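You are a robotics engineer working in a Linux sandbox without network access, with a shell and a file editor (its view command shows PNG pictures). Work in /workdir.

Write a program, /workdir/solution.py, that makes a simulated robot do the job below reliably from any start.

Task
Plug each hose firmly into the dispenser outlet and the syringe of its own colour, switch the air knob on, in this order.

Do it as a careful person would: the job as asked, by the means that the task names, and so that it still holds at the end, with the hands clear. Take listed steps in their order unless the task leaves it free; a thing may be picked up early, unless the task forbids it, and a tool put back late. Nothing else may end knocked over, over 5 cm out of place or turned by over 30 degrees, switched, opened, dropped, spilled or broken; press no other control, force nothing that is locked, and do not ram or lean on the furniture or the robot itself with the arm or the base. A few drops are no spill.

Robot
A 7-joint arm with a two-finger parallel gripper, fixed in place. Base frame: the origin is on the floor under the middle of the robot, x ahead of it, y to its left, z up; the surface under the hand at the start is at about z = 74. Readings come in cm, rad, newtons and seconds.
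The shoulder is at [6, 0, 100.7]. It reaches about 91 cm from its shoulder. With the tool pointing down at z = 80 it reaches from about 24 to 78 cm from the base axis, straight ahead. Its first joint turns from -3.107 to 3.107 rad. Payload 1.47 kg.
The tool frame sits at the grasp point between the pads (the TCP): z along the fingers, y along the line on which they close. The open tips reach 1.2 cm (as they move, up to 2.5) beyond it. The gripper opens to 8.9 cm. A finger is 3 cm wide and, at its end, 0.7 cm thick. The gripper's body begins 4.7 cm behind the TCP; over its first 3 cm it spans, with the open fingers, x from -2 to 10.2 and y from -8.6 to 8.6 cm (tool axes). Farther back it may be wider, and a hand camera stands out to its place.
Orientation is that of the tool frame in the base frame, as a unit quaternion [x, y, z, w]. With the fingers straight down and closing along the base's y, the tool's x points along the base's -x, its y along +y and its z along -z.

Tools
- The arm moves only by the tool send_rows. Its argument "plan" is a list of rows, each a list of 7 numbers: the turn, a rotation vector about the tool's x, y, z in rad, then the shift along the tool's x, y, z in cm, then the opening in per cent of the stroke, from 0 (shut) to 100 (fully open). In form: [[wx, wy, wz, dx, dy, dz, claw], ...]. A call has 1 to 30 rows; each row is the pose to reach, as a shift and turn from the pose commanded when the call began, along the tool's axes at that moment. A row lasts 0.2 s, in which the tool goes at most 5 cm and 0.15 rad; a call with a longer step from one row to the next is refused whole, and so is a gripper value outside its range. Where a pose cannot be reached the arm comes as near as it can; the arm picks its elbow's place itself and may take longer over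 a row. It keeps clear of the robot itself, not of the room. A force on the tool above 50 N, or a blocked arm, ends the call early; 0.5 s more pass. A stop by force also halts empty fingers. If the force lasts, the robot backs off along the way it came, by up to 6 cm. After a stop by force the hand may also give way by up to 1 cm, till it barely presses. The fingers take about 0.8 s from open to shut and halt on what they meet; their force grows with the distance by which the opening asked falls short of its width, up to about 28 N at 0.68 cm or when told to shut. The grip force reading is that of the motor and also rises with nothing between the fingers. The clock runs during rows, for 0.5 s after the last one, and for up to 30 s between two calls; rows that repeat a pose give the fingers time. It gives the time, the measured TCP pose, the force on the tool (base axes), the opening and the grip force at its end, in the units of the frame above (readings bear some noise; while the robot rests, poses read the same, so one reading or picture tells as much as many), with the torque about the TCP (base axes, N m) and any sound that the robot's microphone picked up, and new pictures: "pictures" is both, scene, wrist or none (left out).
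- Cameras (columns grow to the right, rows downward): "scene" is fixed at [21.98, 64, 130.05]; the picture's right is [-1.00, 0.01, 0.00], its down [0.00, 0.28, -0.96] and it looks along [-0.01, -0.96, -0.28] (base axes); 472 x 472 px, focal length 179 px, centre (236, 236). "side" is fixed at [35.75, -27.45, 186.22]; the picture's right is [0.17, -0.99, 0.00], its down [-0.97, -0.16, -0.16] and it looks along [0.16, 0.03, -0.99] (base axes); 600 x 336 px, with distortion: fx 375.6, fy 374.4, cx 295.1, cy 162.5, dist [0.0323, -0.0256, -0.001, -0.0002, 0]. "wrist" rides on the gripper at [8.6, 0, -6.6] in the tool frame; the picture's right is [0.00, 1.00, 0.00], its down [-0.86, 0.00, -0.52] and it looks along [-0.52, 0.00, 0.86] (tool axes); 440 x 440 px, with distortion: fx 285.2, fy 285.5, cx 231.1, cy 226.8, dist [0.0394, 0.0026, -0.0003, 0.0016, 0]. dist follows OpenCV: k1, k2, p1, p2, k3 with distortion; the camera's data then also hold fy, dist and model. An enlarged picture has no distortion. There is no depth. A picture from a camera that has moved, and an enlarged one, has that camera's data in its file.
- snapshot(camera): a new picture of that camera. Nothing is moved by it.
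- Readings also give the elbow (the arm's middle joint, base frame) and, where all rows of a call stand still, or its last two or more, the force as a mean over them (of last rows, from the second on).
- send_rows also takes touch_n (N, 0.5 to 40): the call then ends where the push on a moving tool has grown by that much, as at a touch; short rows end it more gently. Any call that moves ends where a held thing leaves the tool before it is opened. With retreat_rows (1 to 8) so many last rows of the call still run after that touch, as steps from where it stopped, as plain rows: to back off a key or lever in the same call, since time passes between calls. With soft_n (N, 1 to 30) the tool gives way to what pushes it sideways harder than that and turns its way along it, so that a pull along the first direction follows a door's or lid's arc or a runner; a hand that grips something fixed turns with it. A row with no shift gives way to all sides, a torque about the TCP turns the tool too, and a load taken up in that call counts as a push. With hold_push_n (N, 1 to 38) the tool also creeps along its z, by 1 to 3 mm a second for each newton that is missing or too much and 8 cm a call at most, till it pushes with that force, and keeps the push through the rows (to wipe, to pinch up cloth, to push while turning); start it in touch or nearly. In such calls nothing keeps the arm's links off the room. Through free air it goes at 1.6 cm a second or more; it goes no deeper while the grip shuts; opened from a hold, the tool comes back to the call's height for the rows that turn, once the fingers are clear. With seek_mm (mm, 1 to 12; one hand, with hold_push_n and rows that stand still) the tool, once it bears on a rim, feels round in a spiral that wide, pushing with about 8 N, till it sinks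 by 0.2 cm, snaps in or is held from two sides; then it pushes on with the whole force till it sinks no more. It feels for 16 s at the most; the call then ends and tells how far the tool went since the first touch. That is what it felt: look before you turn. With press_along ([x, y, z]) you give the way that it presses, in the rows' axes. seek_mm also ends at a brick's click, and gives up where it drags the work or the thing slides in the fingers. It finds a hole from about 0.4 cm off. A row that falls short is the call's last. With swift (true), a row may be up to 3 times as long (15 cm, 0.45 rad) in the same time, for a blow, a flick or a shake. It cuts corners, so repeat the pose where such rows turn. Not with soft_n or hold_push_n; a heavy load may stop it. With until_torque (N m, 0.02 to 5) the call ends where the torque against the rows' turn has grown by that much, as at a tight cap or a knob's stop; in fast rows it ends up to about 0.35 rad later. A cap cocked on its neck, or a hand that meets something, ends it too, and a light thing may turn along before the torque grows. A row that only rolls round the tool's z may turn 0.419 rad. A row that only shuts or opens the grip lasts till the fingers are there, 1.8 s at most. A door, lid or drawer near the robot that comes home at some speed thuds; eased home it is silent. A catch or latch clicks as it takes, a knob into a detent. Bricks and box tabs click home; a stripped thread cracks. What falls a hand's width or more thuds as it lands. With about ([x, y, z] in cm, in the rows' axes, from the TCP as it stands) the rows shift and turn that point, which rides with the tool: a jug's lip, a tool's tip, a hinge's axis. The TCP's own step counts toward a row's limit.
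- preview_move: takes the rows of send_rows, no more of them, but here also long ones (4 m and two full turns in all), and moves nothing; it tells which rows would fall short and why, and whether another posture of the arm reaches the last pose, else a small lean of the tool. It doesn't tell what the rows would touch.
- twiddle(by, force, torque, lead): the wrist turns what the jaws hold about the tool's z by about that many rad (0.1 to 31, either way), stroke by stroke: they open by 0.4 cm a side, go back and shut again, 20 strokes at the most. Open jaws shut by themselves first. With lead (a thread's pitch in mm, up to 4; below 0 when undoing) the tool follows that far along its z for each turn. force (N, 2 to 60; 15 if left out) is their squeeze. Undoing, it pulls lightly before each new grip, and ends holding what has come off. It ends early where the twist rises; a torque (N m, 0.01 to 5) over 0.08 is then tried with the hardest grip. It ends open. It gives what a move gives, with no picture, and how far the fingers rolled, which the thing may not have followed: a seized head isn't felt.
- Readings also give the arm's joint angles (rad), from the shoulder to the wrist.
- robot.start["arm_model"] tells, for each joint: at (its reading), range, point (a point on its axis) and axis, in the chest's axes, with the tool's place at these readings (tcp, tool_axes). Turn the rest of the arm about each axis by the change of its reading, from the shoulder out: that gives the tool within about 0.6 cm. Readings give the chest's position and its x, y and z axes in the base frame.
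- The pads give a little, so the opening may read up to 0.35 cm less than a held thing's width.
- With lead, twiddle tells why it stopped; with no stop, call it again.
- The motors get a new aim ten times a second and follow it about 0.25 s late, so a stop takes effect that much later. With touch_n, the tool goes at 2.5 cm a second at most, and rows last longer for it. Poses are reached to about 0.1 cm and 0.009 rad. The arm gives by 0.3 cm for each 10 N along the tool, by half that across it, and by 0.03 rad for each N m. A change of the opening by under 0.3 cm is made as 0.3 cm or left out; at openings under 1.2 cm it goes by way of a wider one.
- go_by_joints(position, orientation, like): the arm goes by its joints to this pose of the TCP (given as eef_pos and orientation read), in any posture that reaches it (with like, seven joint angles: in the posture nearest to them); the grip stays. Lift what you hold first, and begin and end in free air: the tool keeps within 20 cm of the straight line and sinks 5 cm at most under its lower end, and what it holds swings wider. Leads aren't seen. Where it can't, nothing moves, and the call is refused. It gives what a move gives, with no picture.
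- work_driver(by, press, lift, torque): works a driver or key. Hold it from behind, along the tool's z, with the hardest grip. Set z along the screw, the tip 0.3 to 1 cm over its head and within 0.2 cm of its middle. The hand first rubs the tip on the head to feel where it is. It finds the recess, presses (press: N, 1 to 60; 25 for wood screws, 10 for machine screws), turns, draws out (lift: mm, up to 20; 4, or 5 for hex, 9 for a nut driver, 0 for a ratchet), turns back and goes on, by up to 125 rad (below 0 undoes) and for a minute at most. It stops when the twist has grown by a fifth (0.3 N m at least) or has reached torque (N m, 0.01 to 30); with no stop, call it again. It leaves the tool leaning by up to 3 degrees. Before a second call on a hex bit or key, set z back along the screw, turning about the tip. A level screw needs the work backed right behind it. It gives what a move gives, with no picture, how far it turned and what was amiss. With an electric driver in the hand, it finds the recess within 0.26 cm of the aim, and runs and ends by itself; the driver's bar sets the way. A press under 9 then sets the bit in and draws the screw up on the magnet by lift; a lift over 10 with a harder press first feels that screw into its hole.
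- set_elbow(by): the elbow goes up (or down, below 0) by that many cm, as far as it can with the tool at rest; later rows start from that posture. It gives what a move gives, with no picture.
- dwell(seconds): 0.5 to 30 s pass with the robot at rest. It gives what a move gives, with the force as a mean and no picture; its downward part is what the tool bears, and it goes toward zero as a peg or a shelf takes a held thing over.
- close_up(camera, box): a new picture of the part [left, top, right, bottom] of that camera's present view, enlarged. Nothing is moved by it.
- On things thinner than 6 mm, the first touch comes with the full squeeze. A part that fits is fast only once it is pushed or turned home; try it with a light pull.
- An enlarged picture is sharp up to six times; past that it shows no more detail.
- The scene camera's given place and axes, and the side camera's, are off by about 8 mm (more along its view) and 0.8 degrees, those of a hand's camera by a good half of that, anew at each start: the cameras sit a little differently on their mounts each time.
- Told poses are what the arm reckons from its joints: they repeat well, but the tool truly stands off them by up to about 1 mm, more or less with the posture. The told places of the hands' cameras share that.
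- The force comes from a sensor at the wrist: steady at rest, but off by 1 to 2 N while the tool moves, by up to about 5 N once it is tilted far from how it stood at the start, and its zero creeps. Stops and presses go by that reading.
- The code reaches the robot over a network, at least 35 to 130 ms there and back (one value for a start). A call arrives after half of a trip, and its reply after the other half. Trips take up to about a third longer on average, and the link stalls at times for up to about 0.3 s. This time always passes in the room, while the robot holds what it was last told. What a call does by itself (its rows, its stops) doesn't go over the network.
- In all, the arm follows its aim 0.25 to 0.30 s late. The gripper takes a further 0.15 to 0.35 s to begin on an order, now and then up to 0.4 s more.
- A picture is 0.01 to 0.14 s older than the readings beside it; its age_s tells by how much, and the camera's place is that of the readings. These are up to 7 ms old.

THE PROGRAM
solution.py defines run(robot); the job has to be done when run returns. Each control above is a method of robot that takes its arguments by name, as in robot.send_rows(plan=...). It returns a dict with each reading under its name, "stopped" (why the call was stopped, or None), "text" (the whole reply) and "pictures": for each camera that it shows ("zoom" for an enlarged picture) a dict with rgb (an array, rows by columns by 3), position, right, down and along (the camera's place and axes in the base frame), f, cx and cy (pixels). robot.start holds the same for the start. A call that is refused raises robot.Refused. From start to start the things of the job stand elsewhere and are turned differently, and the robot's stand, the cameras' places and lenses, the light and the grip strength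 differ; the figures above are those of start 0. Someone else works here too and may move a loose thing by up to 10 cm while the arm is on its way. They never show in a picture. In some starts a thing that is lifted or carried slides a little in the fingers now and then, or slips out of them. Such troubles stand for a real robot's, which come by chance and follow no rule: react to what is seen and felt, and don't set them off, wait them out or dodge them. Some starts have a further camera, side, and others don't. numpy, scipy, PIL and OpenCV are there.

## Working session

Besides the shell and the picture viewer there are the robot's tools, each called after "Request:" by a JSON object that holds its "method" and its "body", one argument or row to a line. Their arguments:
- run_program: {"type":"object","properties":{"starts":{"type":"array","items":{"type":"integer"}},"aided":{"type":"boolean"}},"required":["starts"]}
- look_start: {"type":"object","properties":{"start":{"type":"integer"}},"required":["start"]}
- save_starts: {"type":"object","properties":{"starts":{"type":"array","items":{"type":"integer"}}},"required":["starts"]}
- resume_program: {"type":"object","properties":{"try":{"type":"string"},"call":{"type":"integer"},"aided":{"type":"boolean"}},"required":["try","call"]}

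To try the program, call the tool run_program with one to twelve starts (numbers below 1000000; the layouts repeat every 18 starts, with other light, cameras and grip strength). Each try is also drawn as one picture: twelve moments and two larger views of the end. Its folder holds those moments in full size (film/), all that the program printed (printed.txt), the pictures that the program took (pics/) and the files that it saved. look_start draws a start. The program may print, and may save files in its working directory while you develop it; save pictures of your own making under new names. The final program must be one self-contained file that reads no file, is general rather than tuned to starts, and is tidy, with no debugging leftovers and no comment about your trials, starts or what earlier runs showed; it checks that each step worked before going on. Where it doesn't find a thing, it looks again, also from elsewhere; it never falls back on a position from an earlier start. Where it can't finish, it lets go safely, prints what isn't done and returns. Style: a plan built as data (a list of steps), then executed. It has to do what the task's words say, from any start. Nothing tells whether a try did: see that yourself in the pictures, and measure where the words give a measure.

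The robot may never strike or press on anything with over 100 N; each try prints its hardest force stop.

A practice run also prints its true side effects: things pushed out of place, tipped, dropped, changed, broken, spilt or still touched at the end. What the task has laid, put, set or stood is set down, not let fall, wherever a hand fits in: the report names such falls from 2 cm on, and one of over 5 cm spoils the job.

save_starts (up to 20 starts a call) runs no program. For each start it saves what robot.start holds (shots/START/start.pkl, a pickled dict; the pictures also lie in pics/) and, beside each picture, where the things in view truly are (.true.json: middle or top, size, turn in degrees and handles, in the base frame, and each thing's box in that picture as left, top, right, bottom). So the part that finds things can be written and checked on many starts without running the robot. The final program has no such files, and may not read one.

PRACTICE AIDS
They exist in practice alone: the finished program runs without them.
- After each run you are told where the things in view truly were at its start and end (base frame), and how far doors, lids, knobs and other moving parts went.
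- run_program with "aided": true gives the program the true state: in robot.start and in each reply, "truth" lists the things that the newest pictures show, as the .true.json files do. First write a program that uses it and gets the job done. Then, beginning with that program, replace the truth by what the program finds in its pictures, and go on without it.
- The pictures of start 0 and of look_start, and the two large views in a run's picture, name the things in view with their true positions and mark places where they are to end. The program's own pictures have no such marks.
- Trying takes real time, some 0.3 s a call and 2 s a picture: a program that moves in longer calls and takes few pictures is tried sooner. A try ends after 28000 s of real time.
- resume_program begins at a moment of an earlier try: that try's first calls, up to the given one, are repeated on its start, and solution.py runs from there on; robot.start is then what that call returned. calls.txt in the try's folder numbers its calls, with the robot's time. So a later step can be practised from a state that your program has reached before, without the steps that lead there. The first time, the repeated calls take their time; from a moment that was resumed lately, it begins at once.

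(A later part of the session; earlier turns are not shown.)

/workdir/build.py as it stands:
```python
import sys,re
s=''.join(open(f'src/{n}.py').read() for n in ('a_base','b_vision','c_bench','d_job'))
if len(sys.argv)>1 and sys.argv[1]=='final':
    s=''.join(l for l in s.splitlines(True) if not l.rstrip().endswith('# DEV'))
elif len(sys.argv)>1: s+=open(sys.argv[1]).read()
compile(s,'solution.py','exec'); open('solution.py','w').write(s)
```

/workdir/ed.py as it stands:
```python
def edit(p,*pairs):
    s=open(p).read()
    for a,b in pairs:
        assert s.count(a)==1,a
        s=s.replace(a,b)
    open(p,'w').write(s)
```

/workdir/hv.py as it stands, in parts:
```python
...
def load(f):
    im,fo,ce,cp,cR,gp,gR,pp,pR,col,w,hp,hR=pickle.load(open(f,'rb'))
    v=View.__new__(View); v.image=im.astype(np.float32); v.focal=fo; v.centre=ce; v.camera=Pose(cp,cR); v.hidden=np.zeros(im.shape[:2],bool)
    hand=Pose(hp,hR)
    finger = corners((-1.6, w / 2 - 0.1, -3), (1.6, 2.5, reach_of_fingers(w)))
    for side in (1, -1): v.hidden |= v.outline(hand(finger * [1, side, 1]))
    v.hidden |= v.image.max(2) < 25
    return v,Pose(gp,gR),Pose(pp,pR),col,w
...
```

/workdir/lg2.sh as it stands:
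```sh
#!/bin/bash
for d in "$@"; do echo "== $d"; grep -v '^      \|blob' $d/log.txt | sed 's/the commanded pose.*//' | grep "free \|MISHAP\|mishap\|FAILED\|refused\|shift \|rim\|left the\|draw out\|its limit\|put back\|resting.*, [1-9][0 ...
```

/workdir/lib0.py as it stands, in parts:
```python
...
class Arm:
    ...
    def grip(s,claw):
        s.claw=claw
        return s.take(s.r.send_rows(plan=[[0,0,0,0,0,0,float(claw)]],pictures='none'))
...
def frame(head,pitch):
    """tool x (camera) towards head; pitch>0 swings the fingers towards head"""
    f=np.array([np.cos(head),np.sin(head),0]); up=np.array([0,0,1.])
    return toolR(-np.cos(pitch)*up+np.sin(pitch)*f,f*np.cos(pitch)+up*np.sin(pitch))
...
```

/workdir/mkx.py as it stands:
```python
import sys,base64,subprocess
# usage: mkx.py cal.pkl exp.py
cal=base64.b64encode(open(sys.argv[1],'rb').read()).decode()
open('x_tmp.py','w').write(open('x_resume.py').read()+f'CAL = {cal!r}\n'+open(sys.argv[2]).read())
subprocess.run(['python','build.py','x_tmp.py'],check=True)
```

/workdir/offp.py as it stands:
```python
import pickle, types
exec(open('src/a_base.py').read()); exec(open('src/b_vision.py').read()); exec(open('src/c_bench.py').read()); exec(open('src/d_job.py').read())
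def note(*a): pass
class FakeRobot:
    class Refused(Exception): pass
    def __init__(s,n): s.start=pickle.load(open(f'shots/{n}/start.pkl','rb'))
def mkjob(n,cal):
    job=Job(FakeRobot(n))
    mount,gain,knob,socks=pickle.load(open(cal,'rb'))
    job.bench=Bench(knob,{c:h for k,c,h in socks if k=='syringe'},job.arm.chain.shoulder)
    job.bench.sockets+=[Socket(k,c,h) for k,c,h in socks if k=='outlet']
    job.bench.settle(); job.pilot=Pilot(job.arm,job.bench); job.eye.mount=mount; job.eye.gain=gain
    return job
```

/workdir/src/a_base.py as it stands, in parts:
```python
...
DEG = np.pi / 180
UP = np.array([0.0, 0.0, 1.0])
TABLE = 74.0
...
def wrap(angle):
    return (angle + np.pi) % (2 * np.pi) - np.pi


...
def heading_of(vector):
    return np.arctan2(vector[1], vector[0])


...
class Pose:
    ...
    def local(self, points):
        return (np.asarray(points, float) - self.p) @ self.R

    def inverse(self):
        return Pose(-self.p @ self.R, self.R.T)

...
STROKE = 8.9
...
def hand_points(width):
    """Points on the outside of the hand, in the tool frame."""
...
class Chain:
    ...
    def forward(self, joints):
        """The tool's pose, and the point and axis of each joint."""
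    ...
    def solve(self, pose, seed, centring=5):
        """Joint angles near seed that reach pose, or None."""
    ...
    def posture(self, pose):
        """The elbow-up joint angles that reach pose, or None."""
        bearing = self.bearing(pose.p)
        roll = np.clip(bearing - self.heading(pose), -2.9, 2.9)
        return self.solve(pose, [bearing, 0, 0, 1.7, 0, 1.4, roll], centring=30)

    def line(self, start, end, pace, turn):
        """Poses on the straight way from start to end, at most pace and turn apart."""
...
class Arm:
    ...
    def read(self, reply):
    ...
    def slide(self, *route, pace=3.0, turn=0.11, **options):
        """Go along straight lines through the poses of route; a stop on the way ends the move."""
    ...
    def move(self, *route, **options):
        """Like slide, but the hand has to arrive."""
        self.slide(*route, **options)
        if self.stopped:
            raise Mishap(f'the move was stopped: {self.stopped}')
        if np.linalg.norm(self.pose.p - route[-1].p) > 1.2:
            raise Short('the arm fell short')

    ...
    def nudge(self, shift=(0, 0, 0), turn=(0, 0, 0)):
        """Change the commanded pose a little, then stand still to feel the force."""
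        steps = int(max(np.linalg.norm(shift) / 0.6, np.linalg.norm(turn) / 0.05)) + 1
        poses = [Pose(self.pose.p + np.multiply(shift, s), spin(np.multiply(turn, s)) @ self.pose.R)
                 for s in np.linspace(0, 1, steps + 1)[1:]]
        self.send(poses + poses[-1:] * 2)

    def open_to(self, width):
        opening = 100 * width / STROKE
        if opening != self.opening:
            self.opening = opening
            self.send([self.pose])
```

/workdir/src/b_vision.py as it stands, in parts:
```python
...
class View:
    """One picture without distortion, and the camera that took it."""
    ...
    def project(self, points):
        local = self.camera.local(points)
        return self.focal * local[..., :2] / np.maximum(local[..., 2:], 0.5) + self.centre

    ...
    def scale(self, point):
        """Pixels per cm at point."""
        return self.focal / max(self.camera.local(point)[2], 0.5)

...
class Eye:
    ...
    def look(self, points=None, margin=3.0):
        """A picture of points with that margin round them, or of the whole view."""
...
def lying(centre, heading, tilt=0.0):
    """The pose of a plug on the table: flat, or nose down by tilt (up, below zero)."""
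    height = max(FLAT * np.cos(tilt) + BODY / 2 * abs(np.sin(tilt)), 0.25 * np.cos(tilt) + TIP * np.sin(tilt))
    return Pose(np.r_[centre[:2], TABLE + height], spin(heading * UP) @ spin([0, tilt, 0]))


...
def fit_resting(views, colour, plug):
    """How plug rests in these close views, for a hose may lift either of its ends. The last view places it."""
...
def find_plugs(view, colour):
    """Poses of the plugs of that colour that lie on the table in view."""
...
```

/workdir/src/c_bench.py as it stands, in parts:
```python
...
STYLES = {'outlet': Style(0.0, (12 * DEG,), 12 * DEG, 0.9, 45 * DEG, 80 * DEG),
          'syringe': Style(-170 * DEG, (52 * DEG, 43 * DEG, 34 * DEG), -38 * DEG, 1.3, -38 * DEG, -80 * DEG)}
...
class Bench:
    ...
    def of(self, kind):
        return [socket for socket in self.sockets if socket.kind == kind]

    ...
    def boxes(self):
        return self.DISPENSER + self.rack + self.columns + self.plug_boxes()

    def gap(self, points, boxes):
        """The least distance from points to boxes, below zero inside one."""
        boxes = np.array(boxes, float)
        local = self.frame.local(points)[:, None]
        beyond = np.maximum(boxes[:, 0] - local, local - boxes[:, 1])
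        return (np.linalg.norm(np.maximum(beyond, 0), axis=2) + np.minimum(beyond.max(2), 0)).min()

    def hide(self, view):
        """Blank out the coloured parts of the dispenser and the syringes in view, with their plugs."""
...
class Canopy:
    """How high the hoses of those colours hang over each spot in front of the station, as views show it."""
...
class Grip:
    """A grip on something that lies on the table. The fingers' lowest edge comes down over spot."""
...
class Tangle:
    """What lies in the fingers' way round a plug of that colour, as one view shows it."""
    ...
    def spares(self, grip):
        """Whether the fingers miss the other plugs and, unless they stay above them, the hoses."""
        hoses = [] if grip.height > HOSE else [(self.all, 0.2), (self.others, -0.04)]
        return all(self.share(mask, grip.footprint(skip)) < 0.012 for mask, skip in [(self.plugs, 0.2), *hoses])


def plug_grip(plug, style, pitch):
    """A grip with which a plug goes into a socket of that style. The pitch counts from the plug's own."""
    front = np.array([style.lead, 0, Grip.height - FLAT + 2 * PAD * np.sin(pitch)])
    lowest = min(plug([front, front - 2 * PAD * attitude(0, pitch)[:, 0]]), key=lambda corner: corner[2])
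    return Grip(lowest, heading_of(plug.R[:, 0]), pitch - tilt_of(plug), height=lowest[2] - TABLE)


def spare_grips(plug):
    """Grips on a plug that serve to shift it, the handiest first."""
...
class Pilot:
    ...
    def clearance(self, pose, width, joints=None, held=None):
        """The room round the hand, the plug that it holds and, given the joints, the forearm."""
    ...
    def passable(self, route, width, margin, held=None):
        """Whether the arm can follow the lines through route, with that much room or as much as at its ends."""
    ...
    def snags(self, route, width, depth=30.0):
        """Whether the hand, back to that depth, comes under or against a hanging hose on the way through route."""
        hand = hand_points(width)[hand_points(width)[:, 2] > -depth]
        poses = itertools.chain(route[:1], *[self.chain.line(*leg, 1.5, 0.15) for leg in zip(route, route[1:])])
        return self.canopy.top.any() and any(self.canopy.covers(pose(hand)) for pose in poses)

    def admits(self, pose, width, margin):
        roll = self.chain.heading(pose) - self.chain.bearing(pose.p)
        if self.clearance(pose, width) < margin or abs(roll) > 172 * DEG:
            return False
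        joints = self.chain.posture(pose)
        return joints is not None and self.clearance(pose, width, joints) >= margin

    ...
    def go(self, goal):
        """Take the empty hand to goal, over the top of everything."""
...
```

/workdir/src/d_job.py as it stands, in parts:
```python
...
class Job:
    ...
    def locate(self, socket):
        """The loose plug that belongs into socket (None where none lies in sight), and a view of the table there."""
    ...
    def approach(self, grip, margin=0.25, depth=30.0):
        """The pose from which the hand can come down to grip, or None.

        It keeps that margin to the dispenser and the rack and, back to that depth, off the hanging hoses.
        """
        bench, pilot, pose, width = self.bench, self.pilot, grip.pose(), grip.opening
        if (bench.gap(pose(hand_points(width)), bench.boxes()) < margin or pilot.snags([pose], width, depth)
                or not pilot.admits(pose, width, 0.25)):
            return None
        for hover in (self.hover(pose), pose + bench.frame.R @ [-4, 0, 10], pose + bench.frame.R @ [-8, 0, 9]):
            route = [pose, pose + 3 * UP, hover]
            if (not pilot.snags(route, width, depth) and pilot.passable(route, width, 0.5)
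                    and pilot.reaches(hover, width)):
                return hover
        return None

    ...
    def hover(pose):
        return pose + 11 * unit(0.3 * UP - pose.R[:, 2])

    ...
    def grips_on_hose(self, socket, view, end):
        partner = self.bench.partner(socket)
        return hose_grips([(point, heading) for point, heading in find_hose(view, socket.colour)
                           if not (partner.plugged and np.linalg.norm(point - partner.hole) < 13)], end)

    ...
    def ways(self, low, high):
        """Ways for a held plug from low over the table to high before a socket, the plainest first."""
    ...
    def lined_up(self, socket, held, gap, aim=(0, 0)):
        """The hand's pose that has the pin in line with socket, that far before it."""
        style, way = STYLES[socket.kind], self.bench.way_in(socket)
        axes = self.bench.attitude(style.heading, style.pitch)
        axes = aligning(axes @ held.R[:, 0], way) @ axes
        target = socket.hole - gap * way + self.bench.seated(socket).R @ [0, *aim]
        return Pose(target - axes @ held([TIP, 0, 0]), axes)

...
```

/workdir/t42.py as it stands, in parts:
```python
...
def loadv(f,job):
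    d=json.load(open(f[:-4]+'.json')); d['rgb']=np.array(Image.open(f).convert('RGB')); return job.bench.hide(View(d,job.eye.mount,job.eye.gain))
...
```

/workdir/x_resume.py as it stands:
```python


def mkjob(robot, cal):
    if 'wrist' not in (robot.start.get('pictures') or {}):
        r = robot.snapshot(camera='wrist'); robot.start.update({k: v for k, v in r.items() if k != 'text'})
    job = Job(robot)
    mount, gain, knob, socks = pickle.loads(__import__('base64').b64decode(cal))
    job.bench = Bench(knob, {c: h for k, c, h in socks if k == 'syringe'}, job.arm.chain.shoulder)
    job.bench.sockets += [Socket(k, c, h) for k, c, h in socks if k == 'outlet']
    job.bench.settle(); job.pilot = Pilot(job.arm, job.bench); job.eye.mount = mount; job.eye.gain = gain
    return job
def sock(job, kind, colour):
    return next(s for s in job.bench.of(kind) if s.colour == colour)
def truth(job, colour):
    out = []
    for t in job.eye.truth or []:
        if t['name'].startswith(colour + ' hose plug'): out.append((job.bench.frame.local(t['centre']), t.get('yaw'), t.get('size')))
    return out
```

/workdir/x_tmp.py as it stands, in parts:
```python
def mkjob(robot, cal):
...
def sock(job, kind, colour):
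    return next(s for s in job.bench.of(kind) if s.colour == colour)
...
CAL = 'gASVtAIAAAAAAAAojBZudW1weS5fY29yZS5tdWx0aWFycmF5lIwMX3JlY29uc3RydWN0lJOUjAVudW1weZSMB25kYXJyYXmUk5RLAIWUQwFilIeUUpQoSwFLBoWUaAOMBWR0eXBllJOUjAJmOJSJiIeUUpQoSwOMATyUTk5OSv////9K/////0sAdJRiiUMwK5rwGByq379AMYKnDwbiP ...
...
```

View /workdir/m1.png

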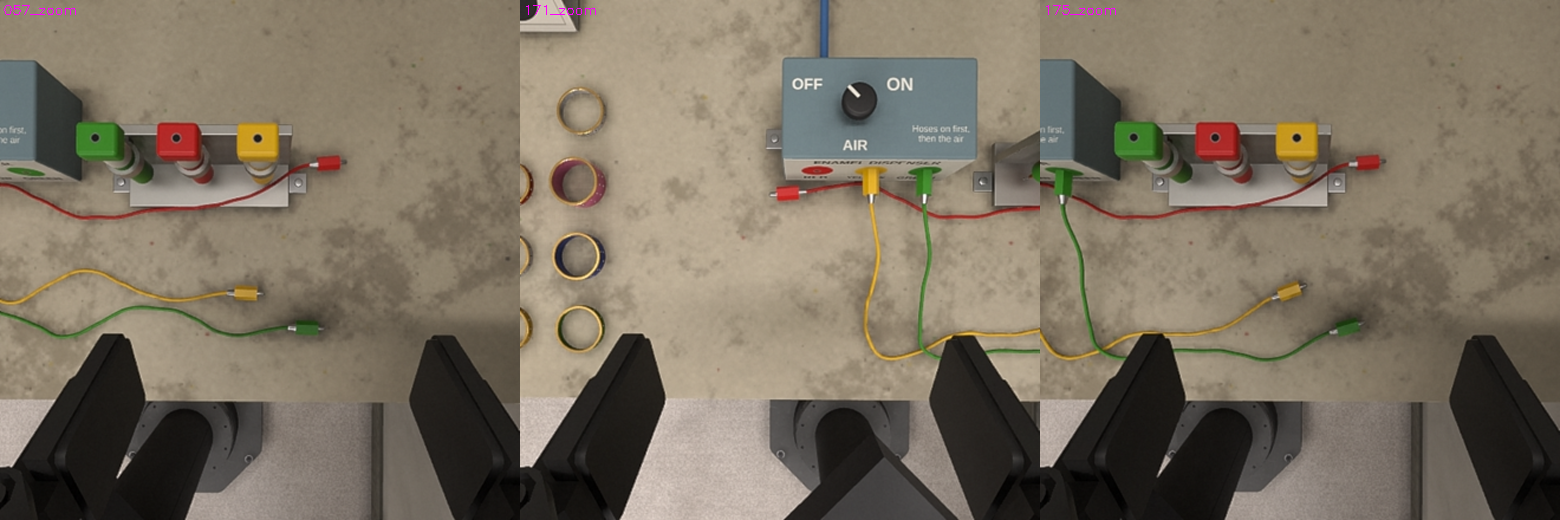

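View /workdir/m2.png

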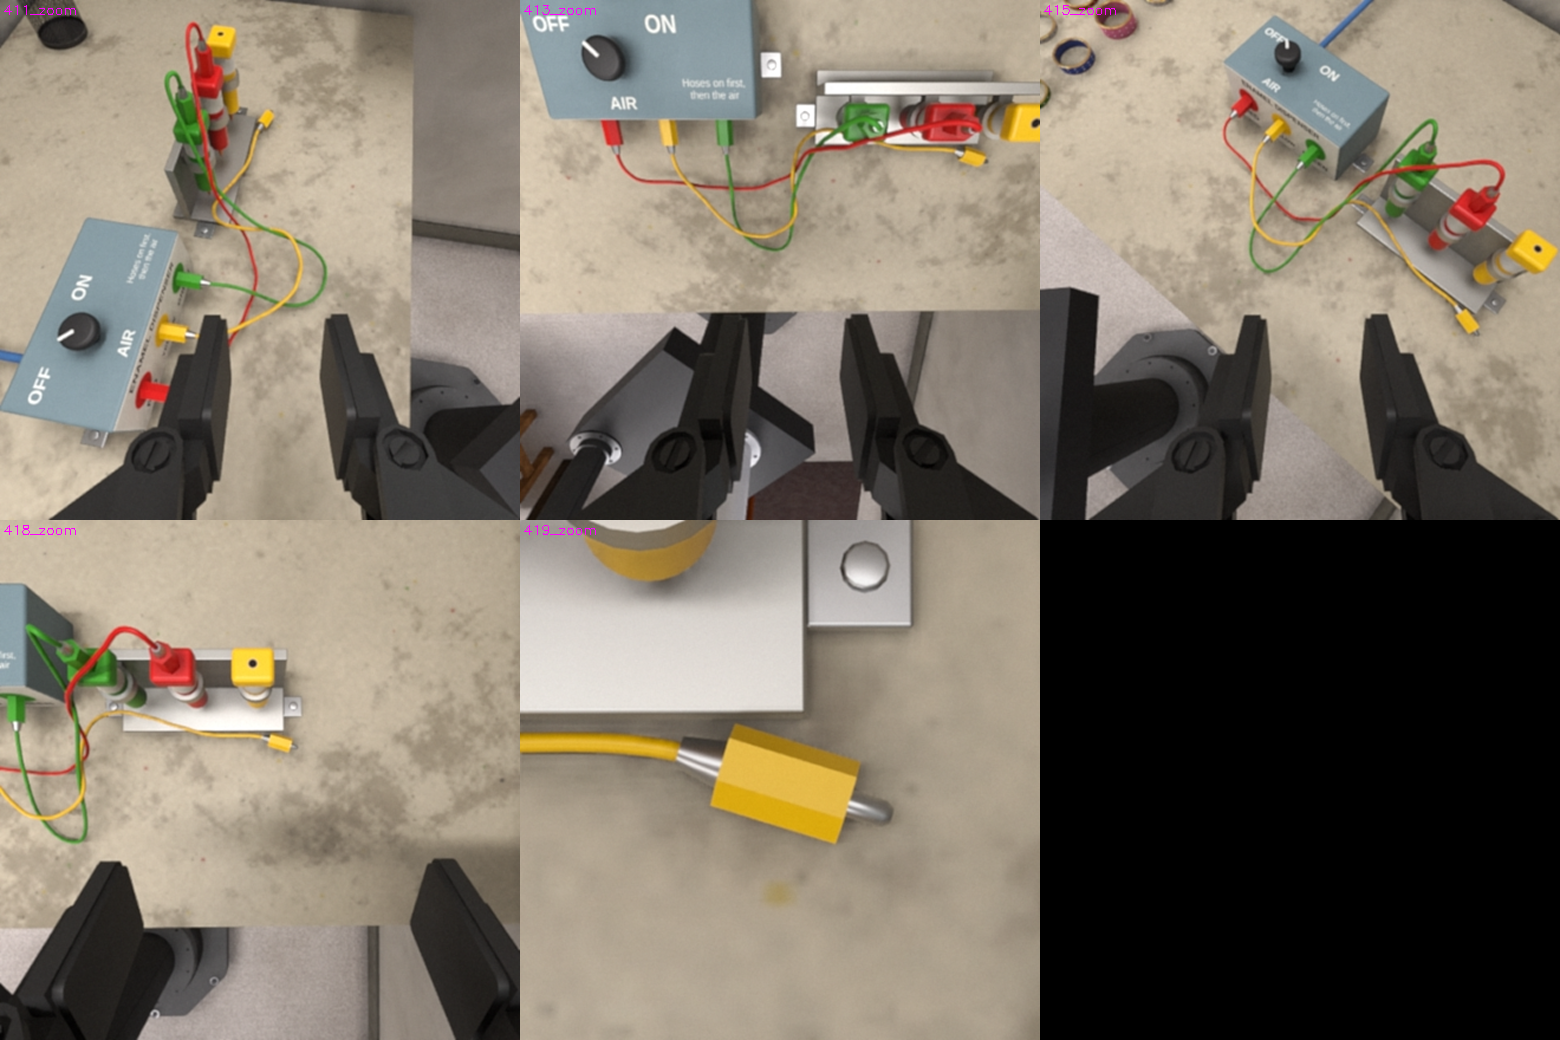

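View /workdir/m.png

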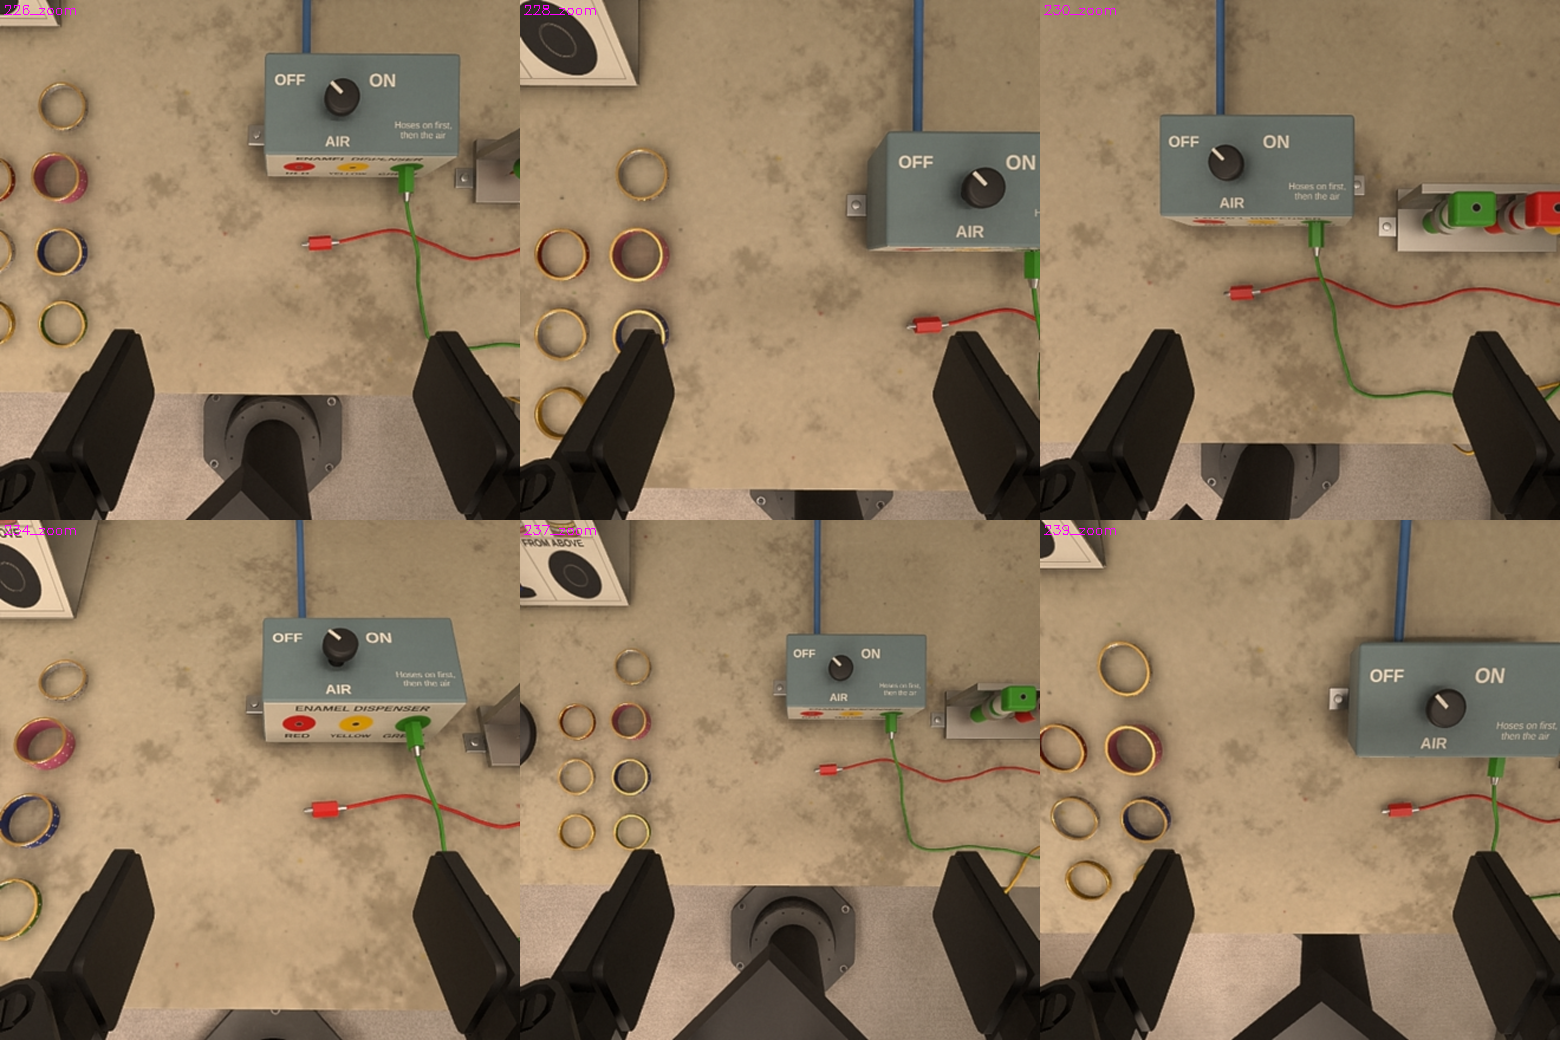

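```bash
cd /workdir; ./lg2.sh runs/043_start73 runs/043_start91 | head -24; cat > why.py <<'E'
exec(open('t42.py').read().split("if __name__")[0])
import collections
def raw(f,job):
    dd=json.load(open(f[:-4]+'.json')); dd['rgb']=np.array(Image.open(f).convert('RGB')); return View(dd,job.eye.mount,job.eye.gain)
def reason(job,grip,tangle):
    b,pilot,pose,w=job.bench,job.pilot,grip.pose(),grip.opening
    if b.gap(pose(hand_points(w)),b.boxes())<0.25: return 'gap'
    if not tangle.spares(grip): return 'tangle'
    if not pilot.admits(pose,w,0.25): return 'admits'
    if pilot.snags([pose],w): return 'snag'
    if job.approach(grip) is None: return 'approach'
    return 'ok'
def why(job,socket,v,plug,show=('ok','approach','snag','admits')):
    T=Tangle(v,socket.colour,plug); b=job.bench
    for name,grips in (('plug',spare_grips(plug)),('hose',job.grips_on_hose(socket,v,plug.p))):
        R=[(reason(job,g,T),g) for g in grips]; print(name,collections.Counter(r for r,_ in R))
        for r in show:
            for g in [g for rr,g in R if rr==r][:5]:
                print('  ',r,b.frame.local(g.spot),round(wrap(g.heading-b.heading)/DEG),round(g.pitch/DEG),g.height,'gap',round(b.gap(g.pose()(hand_points(g.opening)),b.boxes()),2))
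def S(job,kind,colour): return next(s for s in job.bench.of(kind) if s.colour==colour)
E
cat > t65.py <<'E'
exec(open('why.py').read())
d='runs/048_start127'; job=mkjob(1,d+'/cal.pkl'); b=job.bench
v=loadv(f'{d}/pics/057_zoom.png',job); why(job,S(job,'syringe','red'),v,find_plugs(v,'red')[0])
v=loadv(f'{d}/pics/171_zoom.png',job); why(job,S(job,'outlet','red'),v,find_plugs(v,'red')[0])
for c in ('green','yellow'): S(job,'outlet',c).state='home'
why(job,S(job,'outlet','red'),v,find_plugs(v,'red')[0])
print('---139')
d='runs/048_start139'; job=mkjob(13,d+'/cal.pkl'); b=job.bench
for s in b.sockets: s.state='home'
S(job,'syringe','yellow').state='empty'
job.pilot.canopy=Canopy(b,[raw(f'{d}/pics/{n}_zoom.png',job) for n in (411,413,415)],['green','red'])
v=loadv(f'{d}/pics/418_zoom.png',job); why(job,S(job,'syringe','yellow'),v,find_plugs(v,'yellow')[0])
E
python t65.py
```

```text
== runs/043_start73
80.2 free green syringe [-21.97 -39.24  74.8 ] -93 True False
80.2 free red syringe [ -2.4  -41.71  74.77] -85 False False
   shift [ -8.83 -14.87  74.23] -91 0 0.45 0.1 [-11.77   3.89   0.  ] 6
139.9 free red syringe [-10.04 -35.91  74.76] -71 True False
139.9 free yellow syringe [-17.93 -31.97  74.74] -92 True False
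142.9 free green outlet [-20.69   9.17  74.78] 89 True [(True, True)]
194.8 free yellow outlet [-16.67  16.4   74.74] 89 True [(True, True)]
244.1 free red outlet [-7.74  6.27 74.78] 51 True [(True, False)]
   shift [-20.81 -13.37  74.23] 102 0 0.45 0.1 [ 0.   -3.33  0.  ] 6
275.3 free red outlet [-10.21   4.24  74.76] 61 True [(True, False)]
   shift [-10.19   4.23  74.75] 61 25 1.732 0.1 [-1.51  3.03  0.  ] 6
303.1 free red outlet [-11.63   7.32  74.77] 79 True [(True, True)]
374.7 free green syringe [-21.97 -39.39  74.8 ] -74 True [(True, True), (True, True), (True, True)]
441.5 free red syringe [-10.15 -36.44  74.75] -76 True [(True, False), (True, False), (True, False)]
   shift [-10.31 -35.74  74.75] -62 52 1.732 0.1 [-4.24  0.03  0.  ] 6
479.9 free red syringe [-14.28 -36.84  74.75] -67 True [(True, True), (True, True), (True, True)]
   resting 0.964 [((0.974), 12)]
   resting 0.962 [((0.968), 12)]
567.9 free yellow syringe [-17.83 -32.78  74.74] -79 True [(True, False), (True, True), (True, True)]
== runs/043_start91
80.8 free green syringe [-22.02 -39.21  74.78] -91 True False
80.8 free red syringe [ -2.46 -41.65  74.77] -85 False False
   shift [ -8.9  -14.78  74.22] -91 0 0.45 0.1 [-11.76   3.89   0.  ] 6
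plug Counter({'gap': 148, 'admits': 35, 'ok': 15, 'approach': 2})
   ok [ -2.5 -42.3  74.8] -85 -15 0.1 gap 0.7
   ok [ -2.4 -42.8  74.8] -85 0 0.1 gap 0.8
   ok [ -2.4 -42.8  74.8] -85 -15 0.1 gap 1.23
   ok [ -2.5 -41.6  74.8] -70 -15 0.1 gap 0.51
   ok [ -2.5 -42.3  74.8] -70 -15 0.1 gap 1.0
   approach [ -2.5 -42.3  74.8] -85 0 0.1 gap 0.29
   approach [ -2.4 -42.8  74.8] -100 0 0.1 gap 0.26
   admits [ -2.5 -41.6  74.8] 95 40 0.1 gap 1.1
   admits [ -2.5 -41.6  74.8] 95 52 0.1 gap 1.92
   admits [ -2.5 -41.6  74.8] 95 56 0.1 gap 2.06
   admits [ -2.5 -42.3  74.8] 95 40 0.1 gap 1.8
   admits [ -2.6 -40.9  74.8] 95 40 0.1 gap 0.41
hose Counter({'gap': 377, 'approach': 2, 'ok': 1})
   ok [ -9.  -14.8  74.2] -91 0 0.1 gap 0.5
   approach [ -9.  -15.   74.2] -91 0 0.1 gap 0.33
   approach [ -8.5 -10.1  74.2] 67 40 0.1 gap 0.44
plug Counter({'gap': 200})
hose Counter({'gap': 178, 'approach': 2})
   approach [ -8.9 -14.7  74.2] -90 0 0.1 gap 0.43
   approach [ -8.9 -14.9  74.2] -90 0 0.1 gap 0.42
plug Counter({'gap': 200})
hose Counter({'gap': 178, 'approach': 2})
   approach [ -8.9 -14.7  74.2] -90 0 0.1 gap 0.43
   approach [ -8.9 -14.9  74.2] -90 0 0.1 gap 0.42
---139
plug Counter({'gap': 184, 'admits': 16})
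   admits [ -9.9 -37.   74.7] 73 52 0.1 gap 0.5
   admits [ -9.9 -37.   74.7] 73 56 0.1 gap 0.56
   admits [-10.  -37.5  74.7] 73 52 0.1 gap 0.87
   admits [-10.  -37.5  74.7] 73 56 0.1 gap 0.94
   admits [ -9.6 -36.3  74.7] 58 52 0.1 gap 0.45
hose Counter({'tangle': 110, 'gap': 23, 'snag': 7})
   snag [-18.  -10.2  74.2] 115 0 0.1 gap 1.23
   snag [-18.  -10.2  74.2] -65 0 0.1 gap 1.23
   snag [-17.4 -11.2  74.2] 125 25 0.1 gap 0.75
   snag [-18.  -10.2  74.2] 115 25 0.1 gap 1.08
   snag [-18.  -10.2  74.2] -65 25 0.1 gap 2.17
```

```bash
cd /workdir; awk '$2>616 && $2<624' runs/048_start139/calls.txt; cat > e1.py <<'E'
def run(robot):
    job = mkjob(robot, CAL); b = job.bench; arm = job.arm; arm.opening = 100 * arm.width / STROKE
    for s in b.sockets: s.state = 'home'
    s = sock(job, 'syringe', 'yellow'); s.state = 'empty'
    for k, (head, pitch) in enumerate(((0, 50), (0, 45), (0, 40))):
        plug, view = job.locate(s)
        plug = fit_resting([b.hide(job.eye.look(plug.p, margin=4.0))], 'yellow', plug)
        print('plug', b.frame.local(plug.p), wrap(heading_of(plug.R[:, 0]) - b.heading) / DEG)
        grip = Grip(plug.p + 0.8 * b.frame.R[:, 0], b.heading + head * DEG, pitch * DEG, 0.0, 0.0, 0.75)
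        pose = grip.pose(); hover = job.approach(grip)
        print('gap', b.gap(pose(hand_points(0.0)), b.boxes()), hover is not None)
        if hover is None: continue
        arm.open_to(0); job.pilot.go(hover)
        arm.move(pose + 2 * UP, touch_n=8); arm.slide(pose, pace=0.3, touch_n=2); arm.nudge()
        print('down', arm.pose.p - pose.p, b.frame.R.T @ arm.force)
        job.eye.look(plug.p, margin=5)
        for i in range(4):
            arm.slide(arm.pose - 1.0 * b.frame.R[:, 0], pace=0.5, touch_n=10); print(arm.stopped, b.frame.R.T @ arm.force)
        job.eye.look(plug.p, margin=7)
        arm.slide(arm.pose + 3 * UP, pace=1.0)
    plug, view = job.locate(s)
    print('plug', b.frame.local(plug.p), wrap(heading_of(plug.R[:, 0]) - b.heading) / DEG)
E
python mkx.py runs/048_start139/cal.pkl e1.py
```

```text
369 617.0 s go_by_joints
370 618.6 s send_rows
371 618.6 s close_up
372 618.8 s close_up
373 621.0 s send_rows
374 622.7 s send_rows
```

Request:
{"method": "resume_program", "body": {
  "try": "048_start139",
  "call": 372
}}

```text
start 139: the program ran to its end; ended at 621 s after 9 calls; force stops 0; side effects: none; picture: runs/049_start139/film.png
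truly, at the start (base frame, cm): yellow hose middle [49.8, 14.4, 74.4]; yellow hose plug middle [29.0, 26.5, 74.7], turned 59.0 degrees; yellow hose plug middle [70.5, 2.0, 74.7], turned -125.0 degrees; green hose middle [38.1, 29.6, 74.5]; green hose plug middle [24.8, 49.5, 74.7], turned 35.0 degrees; green hose plug middle [52.0, 9.8, 74.7], turned -149.0 degrees; red hose middle [46.3, 20.5, 74.3]; red hose plug middle [31.8, 39.9, 74.7], turned 37.0 degrees; red hose plug middle [60.6, 1.0, 74.7], turned -144.0 degrees; air knob middle [46.5, 44.9, 84.2], turned to 0.0 degrees (shut 0.0, open 90.0)
truly, at the end (base frame, cm): yellow hose middle [50.4, 25.6, 77.3]; yellow hose plug middle [44.0, 39.0, 78.5], turned -44.0 degrees; yellow hose plug middle [65.9, 12.7, 74.7], turned -152.0 degrees; green hose middle [48.1, 26.5, 81.2]; green hose plug middle [48.0, 34.9, 78.5], turned -43.0 degrees; green hose plug middle [58.0, 26.9, 89.7], turned 86.0 degrees; red hose middle [49.6, 29.4, 82.2]; red hose plug middle [39.9, 43.1, 78.5], turned -45.0 degrees; red hose plug middle [62.5, 22.2, 89.7], turned 57.0 degrees; air knob middle [46.5, 44.9, 84.2], turned to 0.0 degrees (shut 0.0, open 90.0)
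truly, parts that move: air knob turns from 0 (shut) to 90 (open) degrees: 0 at the start, 0 to 0 on the way, 0 at the end
plug [ -9.66 -36.38  74.75] -107.2654305098971
gap 0.30249107048272794 False
plug [ -9.66 -36.38  74.75] -107.27405265472393
gap 0.0222006037121929 False
plug [ -9.66 -36.38  74.75] -107.27718841216978
gap -0.8750108234998715 False
plug [ -9.69 -36.38  74.74] -107.06406060314215
```

```bash
cd /workdir; cat > t.py <<'E'
from ed import edit
edit('src/d_job.py',("""            if (not pilot.snags(route, width, depth) and pilot.passable(route, width, 0.5)
""","""            if (not pilot.snags(route, width, depth) and pilot.passable(route, width, 0.25)
"""))
E
python t.py; cat > t66.py <<'E'
exec(open('why.py').read())
d='runs/048_start139'; job=mkjob(13,d+'/cal.pkl'); b=job.bench
for s in b.sockets: s.state='home'
S(job,'syringe','yellow').state='empty'
job.pilot.canopy=Canopy(b,[raw(f'{d}/pics/{n}_zoom.png',job) for n in (411,413,415)],['green','red'])
v=loadv(f'{d}/pics/418_zoom.png',job); plug=find_plugs(v,'yellow')[0]
for head in range(-180,180,15):
    out=[]
    for pitch in (-15,0,12,25,40,50,56):
        grip = Grip(plug.p + 0.8 * b.frame.R[:, 0], b.heading + head * DEG, pitch * DEG, 0.0, 0.0, 0.75); pose=grip.pose()
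        g=b.gap(pose(hand_points(0.0)), b.boxes())
        out.append(f"{g:5.1f}{' ' if g<0.25 else 'a' if not job.pilot.admits(pose,0.,0.25) else 'x' if job.approach(grip) is None else '*'}")
    print(f'{head:5d}',*out)
E
python t66.py
```

```text
 -180  -1.0   -1.2   -0.7   -1.4   -1.4   -1.3   -1.4 
 -165  -0.8   -1.1   -1.0   -1.2   -1.3   -1.4   -1.3 
 -150  -0.8   -1.1   -1.2   -1.2   -1.3   -1.3   -1.3 
 -135  -0.7   -1.0   -1.4   -1.3   -1.4   -1.4   -1.4 
 -120  -0.8   -1.2   -1.0   -1.3   -1.4   -1.3   -1.3 
 -105  -1.0   -1.1   -0.7   -1.1   -1.3   -1.3   -1.4 
  -90  -1.2   -1.2   -1.2   -1.2   -1.2   -1.2   -1.2 
  -75  -1.4   -1.2   -1.4   -1.4   -1.4   -1.4   -1.2 
  -60  -1.4   -1.2   -1.4   -1.3   -1.1   -0.6   -0.3 
  -45  -1.4   -1.4   -1.3   -1.3   -0.4   -0.0    0.3x
  -30  -1.3   -1.2   -1.4   -0.8   -0.1    0.2    0.3*
  -15  -1.2   -1.0   -1.3   -0.6   -0.6    0.2    0.3*
    0  -1.2   -1.2   -0.9   -1.1   -0.9    0.3*   0.3*
   15  -0.8   -1.1   -0.6   -1.0   -0.6    0.3a   0.3a
   30  -1.1   -1.1   -0.6   -1.0   -0.3    0.3a   0.3a
   45  -1.1   -1.0   -0.5   -1.1   -0.5    0.3a   0.3a
   60  -1.1   -1.2   -0.8   -1.0   -0.7    0.3a   0.3a
   75  -1.3   -1.3   -1.1   -1.0   -0.8    0.2    0.3a
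   90  -1.2   -1.2   -1.2   -0.6   -0.1   -0.0    0.3a
  105  -1.4   -1.2   -1.4   -1.3   -0.3    0.2    0.3a
  120  -1.4   -1.2   -1.4   -1.4   -0.9   -0.5   -0.2 
  135  -1.3   -1.4   -1.4   -1.4   -1.4   -1.1   -0.6 
  150  -1.3   -1.2   -1.4   -1.4   -1.3   -1.2   -1.2 
  165  -1.2   -1.0   -1.3   -1.4   -1.3   -1.3   -1.3 
```

```bash
cd /workdir; sed -i 's/((0, 50), (0, 45), (0, 40))/((0, 50), (0, 56), (0, 50))/' e1.py; python mkx.py runs/048_start139/cal.pkl e1.py
```

```text
(no output)
```

Request:
{"method": "resume_program", "body": {
  "try": "048_start139",
  "call": 372
}}

```text
start 139: the program ran to its end; ended at 700 s after 57 calls; force stops 0; side effects: none; picture: runs/050_start139/film.png
truly, at the start (base frame, cm): yellow hose middle [49.8, 14.4, 74.4]; yellow hose plug middle [29.0, 26.5, 74.7], turned 59.0 degrees; yellow hose plug middle [70.5, 2.0, 74.7], turned -125.0 degrees; green hose middle [38.1, 29.6, 74.5]; green hose plug middle [24.8, 49.5, 74.7], turned 35.0 degrees; green hose plug middle [52.0, 9.8, 74.7], turned -149.0 degrees; red hose middle [46.3, 20.5, 74.3]; red hose plug middle [31.8, 39.9, 74.7], turned 37.0 degrees; red hose plug middle [60.6, 1.0, 74.7], turned -144.0 degrees; air knob middle [46.5, 44.9, 84.2], turned to 0.0 degrees (shut 0.0, open 90.0)
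truly, at the end (base frame, cm): yellow hose middle [49.7, 25.2, 77.3]; yellow hose plug middle [44.0, 39.0, 78.5], turned -44.0 degrees; yellow hose plug middle [62.6, 10.6, 74.7], turned -163.0 degrees; green hose middle [48.0, 26.5, 81.2]; green hose plug middle [48.0, 34.9, 78.5], turned -43.0 degrees; green hose plug middle [58.0, 26.9, 89.7], turned 86.0 degrees; red hose middle [49.5, 29.3, 82.2]; red hose plug middle [39.9, 43.1, 78.5], turned -44.0 degrees; red hose plug middle [62.5, 22.2, 89.7], turned 57.0 degrees; air knob middle [46.5, 44.9, 84.2], turned to 0.0 degrees (shut 0.0, open 90.0)
truly, parts that move: air knob turns from 0 (shut) to 90 (open) degrees: 0 at the start, 0 to 0 on the way, 0 at the end
plug [ -9.62 -36.34  74.75] -107.25476438702628
gap 0.2694389943334158 True
down [ 0.08 -0.05  0.57] [-0.44  0.47  0.03]
None [-0.14  0.57  0.7 ]
None [1.27 0.7  3.  ]
None [0.92 0.35 2.6 ]
None [1.13 0.28 2.9 ]
plug [-13.29 -35.73  74.75] -117.16974933116295
gap 3.210168544725705 True
down [-0.03 -0.04  0.74] [-0.61  0.31  0.23]
None [-0.64  0.5  -0.2 ]
None [-0.85  0.43  0.3 ]
None [-0.56  0.43 -0.2 ]
None [-0.49  0.78 -0.2 ]
plug [-13.32 -35.68  74.75] -117.12022051351379
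gap 3.028985001522093 True
down [0.07 0.   0.72] [-0.4   0.09  0.62]
None [-0.64  0.36  0.5 ]
None [-0.64  0.36  0.4 ]
None [-0.35  0.07 -0.3 ]
None [-0.42  0.28 -0.3 ]
plug [-13.55 -35.53  74.71] -118.16578137553134
```

```bash
cd /workdir; python - <<'E'
s=open('e1.py').read()
s=s.replace("((0, 50), (0, 56), (0, 50))","((0, 56), (0, 56), (0, 50), (-30, 56))")
s=s.replace("""        for i in range(4):
            arm.slide(arm.pose - 1.0 * b.frame.R[:, 0], pace=0.5, touch_n=10); print(arm.stopped, b.frame.R.T @ arm.force)
""","""        arm.slide(arm.pose - 0.15 * UP - 0.3 * b.frame.R[:, 0], arm.pose - 0.25 * UP - 3.5 * b.frame.R[:, 0], pace=0.5, touch_n=12); print(arm.stopped, b.frame.R.T @ arm.force)
""")
open('e1.py','w').write(s)
E
python mkx.py runs/048_start139/cal.pkl e1.py
```

```text
(no output)
```

Request:
{"method": "resume_program", "body": {
  "try": "048_start139",
  "call": 372
}}

```text
start 139: the program ran to its end; ended at 723 s after 65 calls; force stops 0; side effects: none; picture: runs/051_start139/film.png
truly, at the start (base frame, cm): yellow hose middle [49.8, 14.4, 74.4]; yellow hose plug middle [29.0, 26.5, 74.7], turned 59.0 degrees; yellow hose plug middle [70.5, 2.0, 74.7], turned -125.0 degrees; green hose middle [38.1, 29.6, 74.5]; green hose plug middle [24.8, 49.5, 74.7], turned 35.0 degrees; green hose plug middle [52.0, 9.8, 74.7], turned -149.0 degrees; red hose middle [46.3, 20.5, 74.3]; red hose plug middle [31.8, 39.9, 74.7], turned 37.0 degrees; red hose plug middle [60.6, 1.0, 74.7], turned -144.0 degrees; air knob middle [46.5, 44.9, 84.2], turned to 0.0 degrees (shut 0.0, open 90.0)
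truly, at the end (base frame, cm): yellow hose middle [48.9, 24.5, 77.2]; yellow hose plug middle [44.0, 39.0, 78.5], turned -44.0 degrees; yellow hose plug middle [59.2, 8.5, 74.7], turned -173.0 degrees; green hose middle [48.0, 26.6, 81.2]; green hose plug middle [48.0, 34.9, 78.5], turned -43.0 degrees; green hose plug middle [58.0, 26.9, 89.7], turned 86.0 degrees; red hose middle [49.3, 29.0, 82.1]; red hose plug middle [39.9, 43.1, 78.5], turned -44.0 degrees; red hose plug middle [62.5, 22.2, 89.7], turned 57.0 degrees; air knob middle [46.5, 44.9, 84.2], turned to 0.0 degrees (shut 0.0, open 90.0)
truly, parts that move: air knob turns from 0 (shut) to 90 (open) degrees: 0 at the start, 0 to 0 on the way, 0 at the end
plug [ -9.62 -36.34  74.75] -107.25443239459256
gap 0.29999999999998295 True
down [ 0.1  -0.03  0.71] [-0.52  0.76  0.13]
None [1.56 0.99 3.7 ]
plug [-12.46 -35.87  74.75] -115.17536770648614
gap 2.5423233380170855 True
down [ 0.05 -0.01  0.76] [-0.8   0.63  0.24]
None [-0.56  0.57 -0.2 ]
plug [-13.64 -35.64  74.75] -117.36826236904884
gap 3.2913644855979567 True
down [0.   0.02 0.75] [-0.57  0.23  0.55]
None [0.08 3.61 5.7 ]
plug [-14.44 -35.25  74.75] -121.13704797115194
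gap 3.984353474632124 True
down [ 0.1  -0.01  0.56] [-0.3   0.32  0.2 ]
None [ 2.12 -0.15  4.6 ]
plug [-17.42 -34.66  74.74] -128.40093584910906
```

```bash
cd /workdir; cat > t67.py <<'E'
exec(open('why.py').read())
import time
for d,n,u,v_,h in (('runs/048_start89',17,-18.13,-28.88,-38),('runs/048_start120',12,-15.96,-33.92,-39)):
  job=mkjob(n,d+'/cal.pkl'); b=job.bench; pilot=job.pilot; ch=job.arm.chain
  for s in b.of('outlet'): s.state='home'
  s=S(job,'syringe','green'); plug=lying(b.frame([u,v_,0]),b.heading+h*DEG)
  for pitch in STYLES['syringe'].pick_pitches:
    g=plug_grip(plug,STYLES['syringe'],pitch); pose=g.pose(); held=pose.inverse()*plug
    start=pose+max(0,TABLE+5.5-pose.p[2])*UP; goal=job.lined_up(s,held,2.5)
    print(d,round(pitch/DEG),'post',ch.posture(pose),ch.posture(start),ch.posture(goal))
    t=time.time(); C=collections.Counter()
    for route in job.ways(start,goal)[::7]:
        joints=ch.posture(route[0]); res='ok'
        for k,(a,e) in enumerate(zip(route,route[1:])):
            for i,p in enumerate(ch.line(a,e,2.0,0.15)):
                prev=joints; joints=ch.solve(p,joints,centring=2)
                if joints is None: res=f'ik{k}'; last=prev; break
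                if pilot.clearance(p,1.7,joints,held)<0.5: res=f'clear{k}'; break
            if res!='ok': break
        C[res]+=1
    print(C, last if any('ik' in c for c in C) else '')
print(ch.limits.T)
E
python t67.py
```

```text
runs/048_start89 52 post [-1.4 -1.7  1.8  2.7 -0.5 -1.2  1.9] [-1.4 -1.6  1.7  2.7 -0.5 -1.2  1.8] [0.5 0.  0.  2.3 0.9 0.3 1.9]
Counter({'ik0': 50, 'ik1': 13}) [-0.9 -1.6  1.2  2.6 -1.7 -1.2  3. ]
runs/048_start89 43 post [-1.5 -1.5  1.7  2.6 -0.7 -1.1  1.8] [-1.5 -1.2  1.7  2.7 -0.8 -1.   1.6] [ 0.5  0.  -0.   2.3  1.4  0.3  1.4]
Counter({'ik0': 47, 'ik1': 16}) [-1.2 -1.6  1.2  2.4 -1.8 -1.4  3. ]
runs/048_start89 34 post [ 0.   0.3  0.3  2.4 -2.3  0.2  2.4] [ 0.1  0.2  0.2  2.4 -2.2  0.1  2.2] [ 0.5  0.  -0.   2.3  1.9  0.4  1. ]
Counter({'ok': 60, 'clear0': 2, 'clear1': 1}) 
runs/048_start120 52 post [-1.4 -1.8  1.7  2.6 -0.5 -1.2  2.1] [-1.4 -1.6  1.7  2.6 -0.6 -1.1  1.9] [ 0.7 -0.  -0.   2.3  0.9  0.3  2.1]
Counter({'ik0': 56, 'ik1': 7}) [-1.  -1.8  1.2  2.5 -1.6 -1.3  3. ]
runs/048_start120 43 post [ 0.1  0.3  0.2  2.4 -2.5  0.4  2.7] [ 0.1  0.2  0.2  2.4 -2.4  0.3  2.6] [ 0.7 -0.  -0.   2.3  1.5  0.2  1.4]
Counter({'ok': 58, 'clear0': 5}) 
runs/048_start120 34 post [ 0.1  0.3  0.2  2.3 -2.2  0.2  2.3] [ 0.1  0.2  0.1  2.4 -2.   0.1  2.2] [ 0.7 -0.  -0.1  2.3  2.   0.3  0.9]
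Counter({'ok': 57, 'clear0': 6}) 
[[-3.  -2.  -3.  -0.  -3.  -1.6 -3. ]
 [ 3.   2.   3.   3.1  3.   3.1  3. ]]
```

```bash
cd /workdir; cat > e1.py <<'E'
def run(robot):
    job = mkjob(robot, CAL); b = job.bench; arm = job.arm; arm.opening = 100 * arm.width / STROKE
    for s in b.sockets: s.state = 'home'
    s = sock(job, 'syringe', 'yellow'); s.state = 'empty'
    plug = lying(b.frame([-16.7, -49.91, 0]), b.heading - 68 * DEG)
    grip = plug_grip(plug, STYLES['syringe'], 52 * DEG); hover = job.approach(grip, depth=10.1)
    print('at', b.frame.local(arm.pose.p), arm.joints, arm.width, 'hover', b.frame.local(hover.p), arm.chain.posture(hover))
    arm.nudge(); print(arm.force, arm.reply['ft_torque'])
    for i in range(1, 9):
        arm.slide(Pose(arm.pose.p + (hover.p - arm.pose.p) / (9 - i), hover.R), pace=1.0, touch_n=12)
        print(b.frame.local(arm.pose.p), b.frame.R.T @ arm.force, b.frame.R.T @ np.array(arm.reply['ft_torque']), arm.joints, arm.stopped)
        if arm.stopped: break
    print('links', b.frame.local(arm.chain.forward(arm.joints)[1]), job.pilot.clearance(arm.pose, arm.width, arm.joints))
    for cam in ('scene', 'side'):
        try:
            pic = robot.snapshot(camera=cam)['pictures'][cam]
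            v = View(pic, np.zeros(6), np.ones(3)); px = v.project(arm.pose([0, 0, -20])); h = 40 * v.scale(arm.pose.p)
            robot.close_up(camera=cam, box=[int(px[0] - h), int(px[1] - h), int(px[0] + h), int(px[1] + h)])
        except Exception as e: print(cam, e)
E
python mkx.py runs/048_start24/cal.pkl e1.py
```

```text
(no output)
```

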